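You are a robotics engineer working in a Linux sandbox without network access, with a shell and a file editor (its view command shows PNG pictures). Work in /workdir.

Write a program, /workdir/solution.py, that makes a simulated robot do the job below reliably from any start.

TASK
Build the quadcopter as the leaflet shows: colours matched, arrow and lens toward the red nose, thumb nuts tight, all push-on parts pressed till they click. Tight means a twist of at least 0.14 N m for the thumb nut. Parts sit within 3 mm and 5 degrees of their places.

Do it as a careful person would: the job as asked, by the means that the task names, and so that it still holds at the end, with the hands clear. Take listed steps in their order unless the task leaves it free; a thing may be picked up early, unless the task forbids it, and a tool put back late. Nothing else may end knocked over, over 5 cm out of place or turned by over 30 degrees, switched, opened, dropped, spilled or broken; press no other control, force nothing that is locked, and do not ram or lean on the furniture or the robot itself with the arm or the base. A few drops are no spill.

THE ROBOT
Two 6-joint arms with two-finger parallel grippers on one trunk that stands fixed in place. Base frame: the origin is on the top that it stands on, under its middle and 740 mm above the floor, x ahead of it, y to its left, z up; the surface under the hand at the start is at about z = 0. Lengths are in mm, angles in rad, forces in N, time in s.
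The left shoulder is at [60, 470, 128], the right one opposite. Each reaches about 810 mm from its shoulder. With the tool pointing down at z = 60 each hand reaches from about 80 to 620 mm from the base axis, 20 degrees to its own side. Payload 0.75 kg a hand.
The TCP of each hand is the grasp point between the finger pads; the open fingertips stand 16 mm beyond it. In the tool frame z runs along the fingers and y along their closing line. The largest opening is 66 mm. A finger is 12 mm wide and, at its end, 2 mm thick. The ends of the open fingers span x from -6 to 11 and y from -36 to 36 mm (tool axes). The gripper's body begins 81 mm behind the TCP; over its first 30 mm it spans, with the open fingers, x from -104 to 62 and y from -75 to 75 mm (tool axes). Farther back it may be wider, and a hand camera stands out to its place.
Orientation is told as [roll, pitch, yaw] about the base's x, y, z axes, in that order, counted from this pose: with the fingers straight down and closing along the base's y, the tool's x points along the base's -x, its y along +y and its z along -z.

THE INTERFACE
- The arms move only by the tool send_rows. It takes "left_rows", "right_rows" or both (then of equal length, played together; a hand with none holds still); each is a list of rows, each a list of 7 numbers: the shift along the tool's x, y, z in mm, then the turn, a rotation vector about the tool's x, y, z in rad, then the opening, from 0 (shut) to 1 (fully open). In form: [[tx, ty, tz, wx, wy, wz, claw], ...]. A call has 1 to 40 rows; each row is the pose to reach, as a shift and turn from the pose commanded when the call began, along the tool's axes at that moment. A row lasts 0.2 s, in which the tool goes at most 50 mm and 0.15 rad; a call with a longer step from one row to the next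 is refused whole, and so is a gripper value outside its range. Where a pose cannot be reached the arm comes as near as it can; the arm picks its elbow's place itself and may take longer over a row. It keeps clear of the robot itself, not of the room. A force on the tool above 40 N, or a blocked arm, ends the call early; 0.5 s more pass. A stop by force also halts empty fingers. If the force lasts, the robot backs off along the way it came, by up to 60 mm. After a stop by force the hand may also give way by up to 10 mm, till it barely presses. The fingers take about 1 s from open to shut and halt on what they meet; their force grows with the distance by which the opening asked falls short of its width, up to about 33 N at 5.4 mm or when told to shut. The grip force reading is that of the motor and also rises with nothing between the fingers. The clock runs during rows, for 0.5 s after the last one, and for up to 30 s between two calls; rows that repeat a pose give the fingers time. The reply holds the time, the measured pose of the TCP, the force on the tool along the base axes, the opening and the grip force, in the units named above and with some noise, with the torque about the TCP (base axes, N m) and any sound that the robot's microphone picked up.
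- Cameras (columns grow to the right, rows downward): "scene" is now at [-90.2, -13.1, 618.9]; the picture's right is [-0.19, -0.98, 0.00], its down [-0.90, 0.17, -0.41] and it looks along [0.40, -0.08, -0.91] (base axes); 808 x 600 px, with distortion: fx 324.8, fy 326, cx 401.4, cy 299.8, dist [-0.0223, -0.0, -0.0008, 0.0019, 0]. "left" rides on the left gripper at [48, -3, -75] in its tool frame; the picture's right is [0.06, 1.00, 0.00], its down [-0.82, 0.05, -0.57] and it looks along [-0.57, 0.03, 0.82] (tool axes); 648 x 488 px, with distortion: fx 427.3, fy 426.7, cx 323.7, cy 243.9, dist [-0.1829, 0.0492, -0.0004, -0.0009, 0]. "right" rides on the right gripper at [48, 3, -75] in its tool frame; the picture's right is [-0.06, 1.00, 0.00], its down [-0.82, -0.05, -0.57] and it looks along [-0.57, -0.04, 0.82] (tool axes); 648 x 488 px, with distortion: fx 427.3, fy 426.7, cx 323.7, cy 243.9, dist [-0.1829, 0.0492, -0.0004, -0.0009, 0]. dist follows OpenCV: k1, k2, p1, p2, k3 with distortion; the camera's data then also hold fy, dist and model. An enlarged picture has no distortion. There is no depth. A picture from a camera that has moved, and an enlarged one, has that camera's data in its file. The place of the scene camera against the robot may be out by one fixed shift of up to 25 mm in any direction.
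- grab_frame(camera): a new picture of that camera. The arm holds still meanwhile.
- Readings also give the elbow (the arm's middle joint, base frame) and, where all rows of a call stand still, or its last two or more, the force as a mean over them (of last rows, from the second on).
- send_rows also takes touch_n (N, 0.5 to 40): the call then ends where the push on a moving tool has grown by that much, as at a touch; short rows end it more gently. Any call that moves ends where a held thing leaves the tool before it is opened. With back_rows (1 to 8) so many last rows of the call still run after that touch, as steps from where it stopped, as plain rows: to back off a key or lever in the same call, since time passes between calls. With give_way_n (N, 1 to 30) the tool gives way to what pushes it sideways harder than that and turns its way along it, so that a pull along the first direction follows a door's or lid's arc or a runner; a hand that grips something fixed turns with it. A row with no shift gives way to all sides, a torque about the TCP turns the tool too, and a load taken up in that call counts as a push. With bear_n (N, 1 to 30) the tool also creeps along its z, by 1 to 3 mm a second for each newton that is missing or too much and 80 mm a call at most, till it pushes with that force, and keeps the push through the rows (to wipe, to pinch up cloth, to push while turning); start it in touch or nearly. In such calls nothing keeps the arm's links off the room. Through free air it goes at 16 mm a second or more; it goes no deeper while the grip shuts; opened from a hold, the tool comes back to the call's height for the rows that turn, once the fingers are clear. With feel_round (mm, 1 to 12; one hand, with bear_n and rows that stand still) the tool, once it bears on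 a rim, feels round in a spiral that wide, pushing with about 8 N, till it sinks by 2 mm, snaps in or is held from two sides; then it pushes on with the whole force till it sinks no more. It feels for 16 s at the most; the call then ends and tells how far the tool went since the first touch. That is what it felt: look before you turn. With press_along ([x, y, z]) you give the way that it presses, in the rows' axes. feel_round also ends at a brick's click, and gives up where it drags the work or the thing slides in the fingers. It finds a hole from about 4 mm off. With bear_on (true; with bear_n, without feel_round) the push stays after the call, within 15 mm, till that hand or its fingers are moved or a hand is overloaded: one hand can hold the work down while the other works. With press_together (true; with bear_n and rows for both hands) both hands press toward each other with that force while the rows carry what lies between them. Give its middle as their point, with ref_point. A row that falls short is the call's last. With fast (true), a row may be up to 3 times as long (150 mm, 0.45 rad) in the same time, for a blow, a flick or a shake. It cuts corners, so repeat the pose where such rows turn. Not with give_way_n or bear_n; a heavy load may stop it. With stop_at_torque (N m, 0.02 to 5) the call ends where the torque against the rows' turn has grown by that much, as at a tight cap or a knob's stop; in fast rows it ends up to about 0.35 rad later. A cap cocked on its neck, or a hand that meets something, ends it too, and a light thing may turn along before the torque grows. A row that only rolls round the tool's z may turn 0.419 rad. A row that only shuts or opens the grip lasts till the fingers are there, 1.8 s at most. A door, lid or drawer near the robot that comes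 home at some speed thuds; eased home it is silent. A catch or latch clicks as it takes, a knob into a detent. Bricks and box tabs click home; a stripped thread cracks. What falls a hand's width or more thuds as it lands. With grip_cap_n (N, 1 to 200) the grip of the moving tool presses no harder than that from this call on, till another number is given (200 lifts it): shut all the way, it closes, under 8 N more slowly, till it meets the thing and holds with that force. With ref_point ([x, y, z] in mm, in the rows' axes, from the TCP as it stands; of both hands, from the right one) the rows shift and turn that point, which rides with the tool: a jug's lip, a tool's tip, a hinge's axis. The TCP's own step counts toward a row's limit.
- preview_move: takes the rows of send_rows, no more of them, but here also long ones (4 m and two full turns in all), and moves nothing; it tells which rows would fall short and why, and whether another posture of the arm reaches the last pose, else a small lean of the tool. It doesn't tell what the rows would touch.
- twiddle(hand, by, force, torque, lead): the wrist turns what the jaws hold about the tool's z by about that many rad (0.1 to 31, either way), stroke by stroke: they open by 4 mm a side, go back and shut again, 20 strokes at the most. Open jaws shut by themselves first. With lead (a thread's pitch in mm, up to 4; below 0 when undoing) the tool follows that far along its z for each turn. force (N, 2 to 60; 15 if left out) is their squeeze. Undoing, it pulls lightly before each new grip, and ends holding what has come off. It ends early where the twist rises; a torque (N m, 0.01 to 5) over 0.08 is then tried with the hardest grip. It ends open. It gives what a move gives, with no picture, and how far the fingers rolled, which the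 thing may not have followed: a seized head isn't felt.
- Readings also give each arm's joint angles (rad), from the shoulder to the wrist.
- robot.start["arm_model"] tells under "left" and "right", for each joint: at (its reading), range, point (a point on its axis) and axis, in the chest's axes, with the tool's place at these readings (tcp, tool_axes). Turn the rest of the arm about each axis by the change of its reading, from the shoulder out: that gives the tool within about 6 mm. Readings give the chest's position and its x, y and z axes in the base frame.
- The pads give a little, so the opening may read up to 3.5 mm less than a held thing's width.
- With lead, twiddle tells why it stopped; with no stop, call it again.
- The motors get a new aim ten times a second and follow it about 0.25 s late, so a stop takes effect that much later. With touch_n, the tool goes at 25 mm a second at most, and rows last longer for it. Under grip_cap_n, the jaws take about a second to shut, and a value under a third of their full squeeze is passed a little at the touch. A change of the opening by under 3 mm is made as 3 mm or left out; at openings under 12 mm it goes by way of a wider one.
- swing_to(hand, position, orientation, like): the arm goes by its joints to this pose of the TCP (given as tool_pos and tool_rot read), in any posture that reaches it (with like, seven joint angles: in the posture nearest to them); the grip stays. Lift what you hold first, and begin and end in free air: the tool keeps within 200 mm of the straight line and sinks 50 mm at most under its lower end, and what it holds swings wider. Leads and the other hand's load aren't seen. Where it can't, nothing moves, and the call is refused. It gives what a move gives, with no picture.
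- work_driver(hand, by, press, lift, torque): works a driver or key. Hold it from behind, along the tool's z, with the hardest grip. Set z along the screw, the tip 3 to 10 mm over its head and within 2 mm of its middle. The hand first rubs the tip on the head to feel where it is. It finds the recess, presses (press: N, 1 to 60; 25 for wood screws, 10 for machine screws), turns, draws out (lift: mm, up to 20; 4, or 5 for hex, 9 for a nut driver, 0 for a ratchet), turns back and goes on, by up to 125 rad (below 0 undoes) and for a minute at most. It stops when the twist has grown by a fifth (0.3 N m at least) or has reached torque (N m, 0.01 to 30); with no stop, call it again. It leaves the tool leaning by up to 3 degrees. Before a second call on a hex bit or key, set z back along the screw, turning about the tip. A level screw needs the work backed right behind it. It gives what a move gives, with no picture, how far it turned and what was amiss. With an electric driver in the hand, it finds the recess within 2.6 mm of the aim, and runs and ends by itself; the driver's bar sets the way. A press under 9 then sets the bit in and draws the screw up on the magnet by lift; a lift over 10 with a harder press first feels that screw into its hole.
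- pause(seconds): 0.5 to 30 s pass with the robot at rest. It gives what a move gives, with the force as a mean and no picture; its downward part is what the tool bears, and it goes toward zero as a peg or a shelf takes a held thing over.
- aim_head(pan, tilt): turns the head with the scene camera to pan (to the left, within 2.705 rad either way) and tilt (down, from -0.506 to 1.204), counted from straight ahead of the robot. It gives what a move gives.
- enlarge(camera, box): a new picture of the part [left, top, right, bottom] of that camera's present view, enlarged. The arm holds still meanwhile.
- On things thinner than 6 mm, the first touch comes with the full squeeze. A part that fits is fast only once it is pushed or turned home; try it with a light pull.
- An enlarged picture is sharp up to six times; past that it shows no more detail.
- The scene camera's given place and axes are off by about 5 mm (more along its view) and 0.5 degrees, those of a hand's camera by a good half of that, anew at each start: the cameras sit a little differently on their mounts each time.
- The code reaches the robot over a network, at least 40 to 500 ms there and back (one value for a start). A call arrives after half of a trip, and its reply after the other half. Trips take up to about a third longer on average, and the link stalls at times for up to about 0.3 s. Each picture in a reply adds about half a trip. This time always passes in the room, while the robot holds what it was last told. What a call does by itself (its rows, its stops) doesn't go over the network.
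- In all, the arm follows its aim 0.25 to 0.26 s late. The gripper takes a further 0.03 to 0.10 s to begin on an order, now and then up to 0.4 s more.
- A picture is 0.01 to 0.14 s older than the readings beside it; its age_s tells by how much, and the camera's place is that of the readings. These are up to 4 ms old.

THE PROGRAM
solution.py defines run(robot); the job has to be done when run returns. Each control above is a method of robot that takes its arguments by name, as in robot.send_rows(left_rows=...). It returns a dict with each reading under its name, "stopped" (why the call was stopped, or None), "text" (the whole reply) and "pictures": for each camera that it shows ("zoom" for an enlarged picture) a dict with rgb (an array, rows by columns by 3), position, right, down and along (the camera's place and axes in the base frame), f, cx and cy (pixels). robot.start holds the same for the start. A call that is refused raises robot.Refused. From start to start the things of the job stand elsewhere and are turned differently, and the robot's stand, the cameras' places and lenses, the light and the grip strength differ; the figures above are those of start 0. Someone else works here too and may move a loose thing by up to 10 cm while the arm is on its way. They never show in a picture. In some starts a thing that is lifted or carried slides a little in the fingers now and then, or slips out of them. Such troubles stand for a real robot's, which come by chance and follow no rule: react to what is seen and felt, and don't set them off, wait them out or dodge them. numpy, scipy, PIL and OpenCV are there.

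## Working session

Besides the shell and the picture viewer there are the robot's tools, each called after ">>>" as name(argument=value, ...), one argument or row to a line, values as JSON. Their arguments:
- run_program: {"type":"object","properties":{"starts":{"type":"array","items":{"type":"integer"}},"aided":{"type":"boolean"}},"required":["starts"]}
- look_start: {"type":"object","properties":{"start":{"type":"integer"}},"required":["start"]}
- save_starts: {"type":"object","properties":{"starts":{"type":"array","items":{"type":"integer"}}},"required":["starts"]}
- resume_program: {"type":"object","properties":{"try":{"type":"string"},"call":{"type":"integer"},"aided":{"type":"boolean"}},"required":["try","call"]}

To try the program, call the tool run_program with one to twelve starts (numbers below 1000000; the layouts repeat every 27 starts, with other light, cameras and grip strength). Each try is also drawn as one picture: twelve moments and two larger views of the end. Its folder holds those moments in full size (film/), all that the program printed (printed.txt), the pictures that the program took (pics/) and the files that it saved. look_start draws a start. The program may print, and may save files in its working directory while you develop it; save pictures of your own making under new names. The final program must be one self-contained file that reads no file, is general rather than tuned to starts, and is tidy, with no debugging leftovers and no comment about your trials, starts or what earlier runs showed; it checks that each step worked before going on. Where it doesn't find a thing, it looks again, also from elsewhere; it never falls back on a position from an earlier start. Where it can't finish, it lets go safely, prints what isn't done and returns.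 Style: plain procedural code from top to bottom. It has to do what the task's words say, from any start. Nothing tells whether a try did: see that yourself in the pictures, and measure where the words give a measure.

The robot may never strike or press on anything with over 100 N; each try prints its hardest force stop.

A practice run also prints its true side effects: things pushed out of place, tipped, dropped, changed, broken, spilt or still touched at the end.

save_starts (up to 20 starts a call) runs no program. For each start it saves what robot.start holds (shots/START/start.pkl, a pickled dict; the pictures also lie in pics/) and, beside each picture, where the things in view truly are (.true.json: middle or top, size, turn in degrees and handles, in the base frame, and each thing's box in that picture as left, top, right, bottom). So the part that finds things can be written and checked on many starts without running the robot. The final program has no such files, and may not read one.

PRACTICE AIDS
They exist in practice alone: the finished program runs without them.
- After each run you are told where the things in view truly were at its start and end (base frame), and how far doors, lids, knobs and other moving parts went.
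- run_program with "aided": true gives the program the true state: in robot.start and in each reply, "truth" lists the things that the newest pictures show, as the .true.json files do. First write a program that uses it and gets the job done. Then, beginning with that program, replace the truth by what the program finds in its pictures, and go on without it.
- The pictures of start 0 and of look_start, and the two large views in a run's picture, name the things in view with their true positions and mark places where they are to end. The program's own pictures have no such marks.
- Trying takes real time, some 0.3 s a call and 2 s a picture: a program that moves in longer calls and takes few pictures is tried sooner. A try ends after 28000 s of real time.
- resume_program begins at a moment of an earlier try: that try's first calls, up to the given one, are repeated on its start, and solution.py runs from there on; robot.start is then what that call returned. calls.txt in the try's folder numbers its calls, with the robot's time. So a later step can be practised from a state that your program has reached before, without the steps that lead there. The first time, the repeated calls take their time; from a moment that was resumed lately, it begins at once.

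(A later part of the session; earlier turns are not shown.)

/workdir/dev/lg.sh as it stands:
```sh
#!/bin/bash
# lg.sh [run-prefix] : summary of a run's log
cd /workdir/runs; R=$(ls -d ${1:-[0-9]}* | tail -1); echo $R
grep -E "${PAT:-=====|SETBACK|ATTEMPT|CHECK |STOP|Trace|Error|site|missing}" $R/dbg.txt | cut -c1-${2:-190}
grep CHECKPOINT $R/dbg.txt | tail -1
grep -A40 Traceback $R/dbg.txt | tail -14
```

>>> run_program(
  starts=[8,9,10,12,14,15,16,17],
)

```text
start 8: the program ran to its end; ended at 1746 s after 988 calls; force stops 0; side effects: none; picture: runs/045_start8/film.png
truly, at the start (base frame, mm): drone body middle [189.0, 25.0, 15.0], turned -93.0 degrees; motor arm middle [177.0, 257.0, 19.0], turned 84.0 degrees; motor arm middle [199.0, 407.0, 19.0], turned 98.0 degrees; motor arm middle [455.0, 222.0, 19.0], turned 50.0 degrees; motor arm middle [269.0, 420.0, 19.0], turned 99.0 degrees; top deck middle [525.0, 410.0, 7.0], turned -6.0 degrees; flight controller middle [474.0, 112.0, 7.0], turned -173.0 degrees; canopy middle [465.0, -127.0, 12.0], turned 131.0 degrees; battery pack middle [425.0, -448.0, 13.0], turned 92.0 degrees; drone camera middle [279.0, -310.0, 11.0], turned 38.0 degrees; propeller middle [425.0, -37.0, 9.0], turned 130.0 degrees; propeller middle [309.0, -218.0, 9.0], turned 119.0 degrees; propeller middle [398.0, -322.0, 9.0], turned -50.0 degrees; thumb nut middle [587.0, -278.0, 7.0], turned 103.0 degrees; thumb nut middle [333.0, -52.0, 7.0], turned 107.0 degrees; thumb nut middle [445.0, -201.0, 7.0], turned -175.0 degrees
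truly, at the end (base frame, mm): motor arm middle [266.0, -37.0, 22.0], turned -46.0 degrees; motor arm middle [156.0, 81.0, 22.0], turned 133.0 degrees; motor arm middle [151.0, -32.0, 22.0], turned -139.0 degrees; top deck middle [229.0, 20.0, 24.0], turned -93.0 degrees; canopy middle [465.0, -127.0, 12.0], turned 131.0 degrees; battery pack middle [425.0, -448.0, 13.0], turned 92.0 degrees; propeller middle [309.0, -218.0, 9.0], turned 119.0 degrees; propeller middle [398.0, -322.0, 9.0], turned -50.0 degrees; thumb nut middle [186.0, -118.0, 7.0], turned 107.0 degrees
arm: the purple arm does not sit right
nut: the right hand is held up
nut: the nut does not sit right
nut: the nut is not where it was
nut: the nut is nowhere to be seen
nut: the right hand is held up
nut: the right hand is held up
nut: the right hand is held up
nut: the right hand is held up
nut: the right hand is held up
Not done: nut, nut, controller, canopy, battery, camera, antenna, propeller, propeller, propeller, propeller

start 9: the program ran to its end; ended at 2008 s after 1401 calls; force stops 0; side effects: none; picture: runs/045_start9/film.png
truly, at the start (base frame, mm): drone body middle [332.0, 91.0, 15.0], turned -95.0 degrees; motor arm middle [316.0, 237.0, 19.0], turned 104.0 degrees; top deck middle [424.0, 288.0, 7.0], turned -161.0 degrees; flight controller middle [373.0, -32.0, 7.0], turned 170.0 degrees; battery pack middle [346.0, -321.0, 13.0], turned 126.0 degrees; drone camera middle [305.0, -104.0, 11.0], turned -120.0 degrees; propeller middle [427.0, -115.0, 9.0], turned -101.0 degrees; propeller middle [283.0, -422.0, 9.0], turned 77.0 degrees; propeller middle [493.0, -244.0, 9.0], turned -95.0 degrees; thumb nut middle [469.0, 95.0, 7.0], turned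 38.0 degrees; thumb nut middle [452.0, -275.0, 7.0], turned 158.0 degrees; thumb nut middle [394.0, -267.0, 7.0], turned -12.0 degrees; quadcopter leaflet middle [614.0, 49.0, 133.0], turned -91.0 degrees
truly, at the end (base frame, mm): drone body middle [208.0, 21.0, 15.0], turned -173.0 degrees; motor arm middle [260.0, 69.0, 22.0], turned 52.0 degrees; motor arm middle [273.0, -46.0, 22.0], turned -39.0 degrees; motor arm middle [161.0, -59.0, 22.0], turned -129.0 degrees; motor arm middle [146.0, 54.0, 22.0], turned 142.0 degrees; top deck middle [212.0, -14.0, 24.0], turned -173.0 degrees; flight controller middle [210.0, 4.0, 28.0], turned -173.0 degrees; drone camera middle [204.0, 54.0, 32.0], turned -172.0 degrees; propeller middle [296.0, -64.0, 45.0], turned 141.0 degrees; propeller middle [278.0, 92.0, 45.0], turned -68.0 degrees; propeller middle [123.0, 72.0, 45.0], turned -7.0 degrees; thumb nut middle [239.0, 42.0, 27.0], turned 54.0 degrees; thumb nut middle [181.0, -34.0, 27.0], turned 122.0 degrees; thumb nut middle [172.0, 34.0, 27.0], turned 169.0 degrees; thumb nut middle [248.0, -25.0, 27.0], turned -10.0 degrees
arm: the camera is not where it was
camera: the camera lies otherwise than it did
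antenna: the antenna is not where it was
The quadcopter is built.

start 10: the program ran to its end; ended at 2669 s after 1630 calls; force stops 0; side effects: none; picture: runs/045_start10/film.png
truly, at the start (base frame, mm): drone body middle [294.0, -59.0, 15.0], turned -9.0 degrees; motor arm middle [222.0, 131.0, 19.0], turned 109.0 degrees; motor arm middle [228.0, 254.0, 19.0], turned 115.0 degrees; motor arm middle [399.0, 94.0, 19.0], turned 101.0 degrees; motor arm middle [319.0, 315.0, 19.0], turned 110.0 degrees; top deck middle [455.0, 350.0, 7.0], turned -151.0 degrees; flight controller middle [48.0, -228.0, 7.0], turned 27.0 degrees; canopy middle [349.0, -578.0, 12.0], turned 22.0 degrees; battery pack middle [445.0, -190.0, 13.0], turned 7.0 degrees; drone camera middle [132.0, -312.0, 11.0], turned 47.0 degrees; propeller middle [414.0, -86.0, 9.0], turned -155.0 degrees; propeller middle [485.0, -339.0, 9.0], turned -107.0 degrees; propeller middle [504.0, 46.0, 9.0], turned -89.0 degrees; propeller middle [219.0, -470.0, 9.0], turned 143.0 degrees; quadcopter leaflet middle [642.0, -45.0, 133.0], turned -92.0 degrees
truly, at the end (base frame, mm): drone body middle [237.0, -21.0, 15.0], turned 103.0 degrees; motor arm middle [153.0, 19.0, 22.0], turned 146.0 degrees; motor arm middle [264.0, 42.0, 22.0], turned 56.0 degrees; motor arm middle [288.0, -69.0, 22.0], turned -34.0 degrees; motor arm middle [176.0, -93.0, 22.0], turned -124.0 degrees; top deck middle [203.0, -29.0, 24.0], turned 102.0 degrees; canopy middle [220.0, -25.0, 33.0], turned 12.0 degrees; battery pack middle [171.0, -36.0, 34.0], turned -78.0 degrees; drone camera middle [270.0, -14.0, 32.0], turned 101.0 degrees; propeller middle [129.0, 35.0, 45.0], turned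 -34.0 degrees; propeller middle [280.0, 66.0, 45.0], turned 26.0 degrees; propeller middle [312.0, -85.0, 45.0], turned 85.0 degrees; propeller middle [160.0, -117.0, 45.0], turned -64.0 degrees; thumb nut middle [261.0, -50.0, 27.0], turned 117.0 degrees; thumb nut middle [195.0, -66.0, 27.0], turned 147.0 degrees
antenna: the antenna is not made out in the fingers
antenna: the antenna is not made out in the fingers
antenna: the antenna is not made out in the fingers
antenna: the antenna is not made out in the fingers
antenna: the antenna is not made out in the fingers
The quadcopter is built.

start 12: the program ran to its end; ended at 2003 s after 1449 calls; force stops 0; side effects: none; picture: runs/045_start12/film.png
truly, at the start (base frame, mm): drone body middle [298.0, -19.0, 15.0], turned -4.0 degrees; motor arm middle [231.0, 262.0, 19.0], turned 76.0 degrees; motor arm middle [261.0, 378.0, 19.0], turned 95.0 degrees; motor arm middle [342.0, 220.0, 19.0], turned 108.0 degrees; motor arm middle [348.0, 383.0, 19.0], turned 83.0 degrees; top deck middle [481.0, 304.0, 7.0], turned -84.0 degrees; flight controller middle [270.0, 177.0, 7.0], turned 121.0 degrees; canopy middle [450.0, -213.0, 12.0], turned -56.0 degrees; battery pack middle [158.0, -308.0, 13.0], turned 179.0 degrees; drone camera middle [281.0, -277.0, 11.0], turned 120.0 degrees; antenna middle [297.0, 482.0, 8.0], turned 162.0 degrees; propeller middle [418.0, 14.0, 9.0], turned -106.0 degrees; propeller middle [415.0, -367.0, 9.0], turned 177.0 degrees; propeller middle [321.0, -147.0, 9.0], turned -49.0 degrees; propeller middle [510.0, -373.0, 9.0], turned 66.0 degrees; thumb nut middle [161.0, -365.0, 7.0], turned 23.0 degrees
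truly, at the end (base frame, mm): drone body middle [282.0, 0.0, 15.0], turned 114.0 degrees; motor arm middle [343.0, -36.0, 22.0], turned -20.0 degrees; motor arm middle [238.0, -84.0, 22.0], turned -110.0 degrees; motor arm middle [191.0, 21.0, 22.0], turned 161.0 degrees; motor arm middle [296.0, 68.0, 22.0], turned 68.0 degrees; top deck middle [250.0, -15.0, 24.0], turned 114.0 degrees; canopy middle [266.0, -8.0, 33.0], turned 114.0 degrees; battery pack middle [220.0, -28.0, 34.0], turned 114.0 degrees; drone camera middle [312.0, 13.0, 32.0], turned 114.0 degrees; antenna middle [188.0, -43.0, 44.0], turned -28.0 degrees; propeller middle [370.0, -46.0, 45.0], turned -80.0 degrees; propeller middle [306.0, 95.0, 45.0], turned 38.0 degrees; propeller middle [164.0, 30.0, 45.0], turned 41.0 degrees; propeller middle [228.0, -111.0, 45.0], turned -50.0 degrees; thumb nut middle [311.0, -24.0, 27.0], turned -97.0 degrees; thumb nut middle [249.0, -52.0, 27.0], turned 61.0 degrees
nut: the drone is not where it was
The quadcopter is built.

start 14: the program ran to its end; ended at 1951 s after 1393 calls; force stops 0; side effects: none; picture: runs/045_start14/film.png
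truly, at the start (base frame, mm): drone body middle [304.0, -41.0, 15.0], turned 10.0 degrees; motor arm middle [167.0, 207.0, 19.0], turned 99.0 degrees; motor arm middle [168.0, 342.0, 19.0], turned 53.0 degrees; motor arm middle [326.0, 216.0, 19.0], turned 117.0 degrees; motor arm middle [270.0, 377.0, 19.0], turned 88.0 degrees; top deck middle [389.0, 378.0, 7.0], turned -8.0 degrees; flight controller middle [154.0, 124.0, 7.0], turned -131.0 degrees; canopy middle [135.0, 31.0, 12.0], turned 179.0 degrees; battery pack middle [144.0, -222.0, 13.0], turned -87.0 degrees; drone camera middle [487.0, -179.0, 11.0], turned 125.0 degrees; antenna middle [281.0, 454.0, 8.0], turned 98.0 degrees; propeller middle [146.0, -87.0, 9.0], turned -113.0 degrees; propeller middle [272.0, -244.0, 9.0], turned 33.0 degrees; propeller middle [445.0, -5.0, 9.0], turned -141.0 degrees; propeller middle [647.0, -303.0, 9.0], turned 49.0 degrees; thumb nut middle [488.0, 151.0, 7.0], turned 155.0 degrees
truly, at the end (base frame, mm): drone body middle [212.0, 22.0, 15.0], turned 176.0 degrees; motor arm middle [271.0, 59.0, 22.0], turned 43.0 degrees; motor arm middle [263.0, -56.0, 22.0], turned -49.0 degrees; motor arm middle [151.0, -48.0, 22.0], turned -137.0 degrees; motor arm middle [156.0, 65.0, 22.0], turned 133.0 degrees; top deck middle [210.0, -13.0, 24.0], turned 176.0 degrees; canopy middle [211.0, 4.0, 33.0], turned 86.0 degrees; battery pack middle [207.0, -46.0, 34.0], turned -4.0 degrees; drone camera middle [214.0, 55.0, 32.0], turned 177.0 degrees; antenna middle [205.0, -81.0, 44.0], turned 116.0 degrees; propeller middle [129.0, -68.0, 45.0], turned 42.0 degrees; propeller middle [137.0, 86.0, 45.0], turned -46.0 degrees; propeller middle [292.0, 79.0,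 45.0], turned -138.0 degrees; propeller middle [282.0, -78.0, 45.0], turned -20.0 degrees; thumb nut middle [247.0, 36.0, 27.0], turned 157.0 degrees; thumb nut middle [242.0, -31.0, 27.0], turned -159.0 degrees
deck: the deck is not where it was
deck: the deck is not where it was
The quadcopter is built.

start 15: the program ran to its end; ended at 1993 s after 1450 calls; force stops 0; side effects: none; picture: runs/045_start15/film.png
truly, at the start (base frame, mm): drone body middle [131.0, -94.0, 15.0], turned -109.0 degrees; motor arm middle [202.0, 263.0, 19.0], turned 126.0 degrees; motor arm middle [220.0, 380.0, 19.0], turned 71.0 degrees; motor arm middle [293.0, 241.0, 19.0], turned 101.0 degrees; motor arm middle [295.0, 400.0, 19.0], turned 86.0 degrees; top deck middle [460.0, 356.0, 7.0], turned -168.0 degrees; flight controller middle [256.0, 52.0, 7.0], turned 178.0 degrees; canopy middle [415.0, -113.0, 12.0], turned -41.0 degrees; battery pack middle [184.0, 13.0, 13.0], turned 128.0 degrees; drone camera middle [268.0, -105.0, 11.0], turned 64.0 degrees; propeller middle [402.0, 1.0, 9.0], turned -180.0 degrees; propeller middle [322.0, -500.0, 9.0], turned -165.0 degrees; propeller middle [337.0, 117.0, 9.0], turned 30.0 degrees; propeller middle [262.0, -442.0, 9.0], turned -163.0 degrees; thumb nut middle [296.0, -205.0, 7.0], turned -8.0 degrees; thumb nut middle [257.0, -273.0, 7.0], turned 63.0 degrees
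truly, at the end (base frame, mm): drone body middle [224.0, 15.0, 15.0], turned -176.0 degrees; motor arm middle [278.0, 60.0, 22.0], turned 49.0 degrees; motor arm middle [285.0, -55.0, 22.0], turned -43.0 degrees; motor arm middle [172.0, -62.0, 22.0], turned -133.0 degrees; motor arm middle [165.0, 52.0, 22.0], turned 137.0 degrees; top deck middle [226.0, -20.0, 24.0], turned -176.0 degrees; canopy middle [225.0, -2.0, 33.0], turned 4.0 degrees; battery pack middle [228.0, -52.0, 34.0], turned -176.0 degrees; drone camera middle [222.0, 48.0, 32.0], turned -176.0 degrees; antenna middle [230.0, -87.0, 44.0], turned -103.0 degrees; propeller middle [297.0, 82.0, 45.0], turned -130.0 degrees; propeller middle [144.0, 72.0, 45.0], turned 136.0 degrees; propeller middle [152.0, -83.0, 45.0], turned -134.0 degrees; propeller middle [306.0, -75.0, 45.0], turned 139.0 degrees; thumb nut middle [257.0, 34.0, 27.0], turned -24.0 degrees; thumb nut middle [194.0, -38.0, 27.0], turned -144.0 degrees
The quadcopter is built.

start 16: the program ran to its end; ended at 3050 s after 1550 calls; force stops 0; side effects: none; picture: runs/045_start16/film.png
truly, at the start (base frame, mm): drone body middle [404.0, 0.0, 15.0], turned 164.0 degrees; motor arm middle [259.0, 138.0, 19.0], turned 82.0 degrees; motor arm middle [373.0, 276.0, 19.0], turned 90.0 degrees; motor arm middle [362.0, 160.0, 19.0], turned 68.0 degrees; motor arm middle [280.0, 291.0, 19.0], turned 66.0 degrees; top deck middle [510.0, 255.0, 7.0], turned 145.0 degrees; flight controller middle [199.0, -347.0, 7.0], turned 68.0 degrees; canopy middle [80.0, -128.0, 12.0], turned -146.0 degrees; battery pack middle [284.0, -2.0, 13.0], turned 172.0 degrees; drone camera middle [186.0, -207.0,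 11.0], turned 15.0 degrees; propeller middle [331.0, -383.0, 9.0], turned -150.0 degrees; propeller middle [373.0, -196.0, 9.0], turned 161.0 degrees; propeller middle [490.0, -312.0, 9.0], turned -73.0 degrees; propeller middle [614.0, -347.0, 9.0], turned -25.0 degrees; thumb nut middle [365.0, -143.0, 7.0], turned 73.0 degrees; thumb nut middle [434.0, -292.0, 7.0], turned 144.0 degrees
truly, at the end (base frame, mm): drone body middle [243.0, -20.0, 15.0], turned 94.0 degrees; motor arm middle [288.0, -74.0, 22.0], turned -40.0 degrees; motor arm middle [280.0, 39.0, 22.0], turned 48.0 degrees; motor arm middle [165.0, 31.0, 22.0], turned 139.0 degrees; motor arm middle [172.0, -81.0, 22.0], turned -133.0 degrees; top deck middle [208.0, -22.0, 24.0], turned 94.0 degrees; canopy middle [225.0, -21.0, 33.0], turned -177.0 degrees; battery pack middle [175.0, -24.0, 39.0], turned -85.0 degrees; drone camera middle [186.0, -207.0, 11.0], turned 15.0 degrees; propeller middle [331.0, -383.0, 9.0], turned -150.0 degrees; propeller middle [373.0, -196.0, 9.0], turned 161.0 degrees; propeller middle [490.0, -312.0, 9.0], turned -73.0 degrees; propeller middle [614.0, -347.0, 9.0], turned -25.0 degrees; thumb nut middle [194.0, -58.0, 27.0], turned 36.0 degrees; thumb nut middle [189.0, 10.0, 27.0], turned 132.0 degrees
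nut: the right hand is held up
battery: the battery does not sit right
battery: the battery is not where it was
battery: the battery is nowhere to be seen
battery: the battery is nowhere to be seen
battery: the battery is nowhere to be seen
battery: the battery is nowhere to be seen
battery: the battery is nowhere to be seen
battery: the battery is nowhere to be seen
battery: the battery is nowhere to be seen
Not done: battery, camera, antenna, propeller, propeller, propeller, propeller

start 17: the program ran to its end; ended at 2301 s after 1559 calls; force stops 0; side effects: none; picture: runs/045_start17/film.png
truly, at the start (base frame, mm): drone body middle [439.0, 195.0, 15.0], turned -105.0 degrees; motor arm middle [166.0, 174.0, 19.0], turned 116.0 degrees; motor arm middle [217.0, 384.0, 19.0], turned 113.0 degrees; motor arm middle [282.0, 244.0, 19.0], turned 107.0 degrees; motor arm middle [359.0, 335.0, 19.0], turned 87.0 degrees; top deck middle [480.0, 370.0, 7.0], turned 54.0 degrees; flight controller middle [308.0, 50.0, 7.0], turned -35.0 degrees; canopy middle [241.0, -155.0, 12.0], turned -42.0 degrees; battery pack middle [352.0, -322.0, 13.0], turned -118.0 degrees; drone camera middle [433.0, -464.0, 11.0], turned 156.0 degrees; antenna middle [266.0, 125.0, 8.0], turned 13.0 degrees; propeller middle [226.0, -262.0, 9.0], turned 62.0 degrees; propeller middle [151.0, -98.0, 9.0], turned 132.0 degrees; propeller middle [387.0, -95.0, 9.0], turned 178.0 degrees; propeller middle [353.0, -57.0, 9.0], turned 6.0 degrees; thumb nut middle [435.0, 28.0, 7.0], turned 11.0 degrees
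truly, at the end (base frame, mm): drone body middle [266.0, -20.0, 15.0], turned 91.0 degrees; motor arm middle [190.0, 34.0, 22.0], turned 137.0 degrees; motor arm middle [192.0, -78.0, 22.0], turned -136.0 degrees; motor arm middle [308.0, -75.0, 22.0], turned -41.0 degrees; motor arm middle [304.0, 38.0, 22.0], turned 47.0 degrees; top deck middle [231.0, -21.0, 24.0], turned 91.0 degrees; canopy middle [248.0, -21.0, 33.0], turned 91.0 degrees; battery pack middle [198.0, -22.0, 34.0], turned 92.0 degrees; drone camera middle [299.0, -20.0, 32.0], turned 91.0 degrees; antenna middle [163.0, -22.0, 44.0], turned -119.0 degrees; propeller middle [169.0, 54.0, 45.0], turned -133.0 degrees; propeller middle [172.0, -98.0, 45.0], turned -46.0 degrees; propeller middle [330.0, -94.0, 45.0], turned 139.0 degrees; propeller middle [323.0, 59.0, 45.0], turned -163.0 degrees; thumb nut middle [216.0, -56.0, 27.0], turned -40.0 degrees; thumb nut middle [283.0, -54.0, 27.0], turned 119.0 degrees
propeller: the purple propeller is not where it was
propeller: the purple propeller is not where it was
The quadcopter is built.
```

```bash
cd /workdir/dev; wc -l src.py; ./lg.sh 045_start8 | tail -80
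```

```text
2068 src.py
045_start8
[30] missing []
[30] site [232.   0.] 75.0 6.96 8.14
[30] ===== carry nut 0.2 right [336.58 -53.17   6.48] [ 350. -160.]
[56] ===== carry purple propeller 1.3 right [ 217.83 -126.85    8.72] [ 170. -220.]
[86] ===== fetch purple arm 0 3.7 left lean 0.0 [271.03 420.87  19.59]
[130] ATTEMPT purple arm (0, 0) height -0.9
[137] CHECK purple arm False q 0.68 off seat [-0.45  0.29 -0.14  0.24  0.37 -0.49]
[137] ===== fetch orange arm 1 4.0 left lean 0.0 [179.41 256.99  19.29]
[176] ATTEMPT orange arm (0, 0) height -0.56
[183] CHECK orange arm False q 0.87 off seat [-0.07  0.49 -0.53 -0.2  -0.15  0.34]
[183] ===== fetch purple arm 2 5.0 left lean 9.74 [201.81 407.45  19.51]
[223] ATTEMPT purple arm (0, 0) height 0.71
[230] CHECK purple arm False q 0.73 off seat [ 0.26 -0.31  2.03  1.44 -3.97 -0.33]
[230] SETBACK arm 2 the purple arm does not sit right
[232] ===== fetch purple arm 2 3.6 left lean 20.05 [271.07  76.98  21.88]
[274] ATTEMPT purple arm (0, 0) height -0.16
[281] CHECK purple arm False q 0.72 off seat [-0.17  0.26  0.17  0.73 -0.51  0.27]
[281] ===== fetch orange arm 3 2.9 left lean 20.05 [458.66 221.64  19.5 ]
[326] ATTEMPT orange arm (0, 0) height 0.35
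[333] CHECK orange arm False q 0.82 off seat [ 0.01  0.32  0.31  0.52  0.48 -0.18]
[333] ===== fetch deck None 0.0 left lean 0.0 [528.67 410.8    6.98]
[379] ATTEMPT deck (0, 0) height 0.15
[386] CHECK deck False q 0.73 off seat [-0.12  0.02 -0.14  0.64  0.59  0.12]
[386] ===== fetch nut 0 0.7 right lean 0.0 [ 350.31 -159.01    6.51]
[422] ATTEMPT nut (0, 0) height 3.57
[501] CHECK nut True q 0.55 off seat [-0.28 -0.02 -0.65  0.47  0.56  0.76]
[501] ===== fetch nut 1 0.7 right lean 0.0 [ 449.74 -202.54    6.34]
[530] ATTEMPT nut (0, 0) height 3.15
[679] CHECK nut True q 0.53 off seat [ 0.77  0.07  0.15  0.96 -0.03  1.  ]
[679] ===== fetch nut 2 1.4 right lean 0.0 [ 391.49 -117.52    6.57]
[712] ATTEMPT nut (0, 0) height 3.89
[722] SETBACK nut 2 the right hand is held up
[729] CHECK nut False q 0.5 off seat [ 0.14 -0.16  2.11  0.13  0.01  0.48]
[738] CHECK nut False q 0.57 off seat [ 0.54 -0.67  4.6  -0.61 -0.03 -0.87]
[738] SETBACK nut 2 the nut does not sit right
[740] ===== fetch nut 2 1.4 left lean 0.0 [249.14  51.2   32.17]
[744] SETBACK nut 2 the nut is not where it was
[791] SETBACK nut 2 the nut is nowhere to be seen
[791] ===== fetch nut 2 2.7 right lean 0.0 [ 592.64 -278.66    6.51]
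[819] SETBACK nut 2 the right hand is held up
[832] ===== fetch nut 2 1.5 right lean 0.0 [ 189.17 -121.62    6.51]
[858] SETBACK nut 2 the right hand is held up
[873] ===== fetch nut 2 1.5 right lean 0.0 [ 191.28 -118.91    6.52]
[897] SETBACK nut 2 the right hand is held up
[911] ===== fetch nut 2 1.5 right lean 0.0 [ 189.47 -119.71    6.51]
[936] SETBACK nut 2 the right hand is held up
[949] ===== fetch nut 2 1.5 right lean 0.0 [ 188.96 -119.93    6.51]
[973] SETBACK nut 2 the right hand is held up
[973] CHECKPOINT setback cpu 54 real 1061
```

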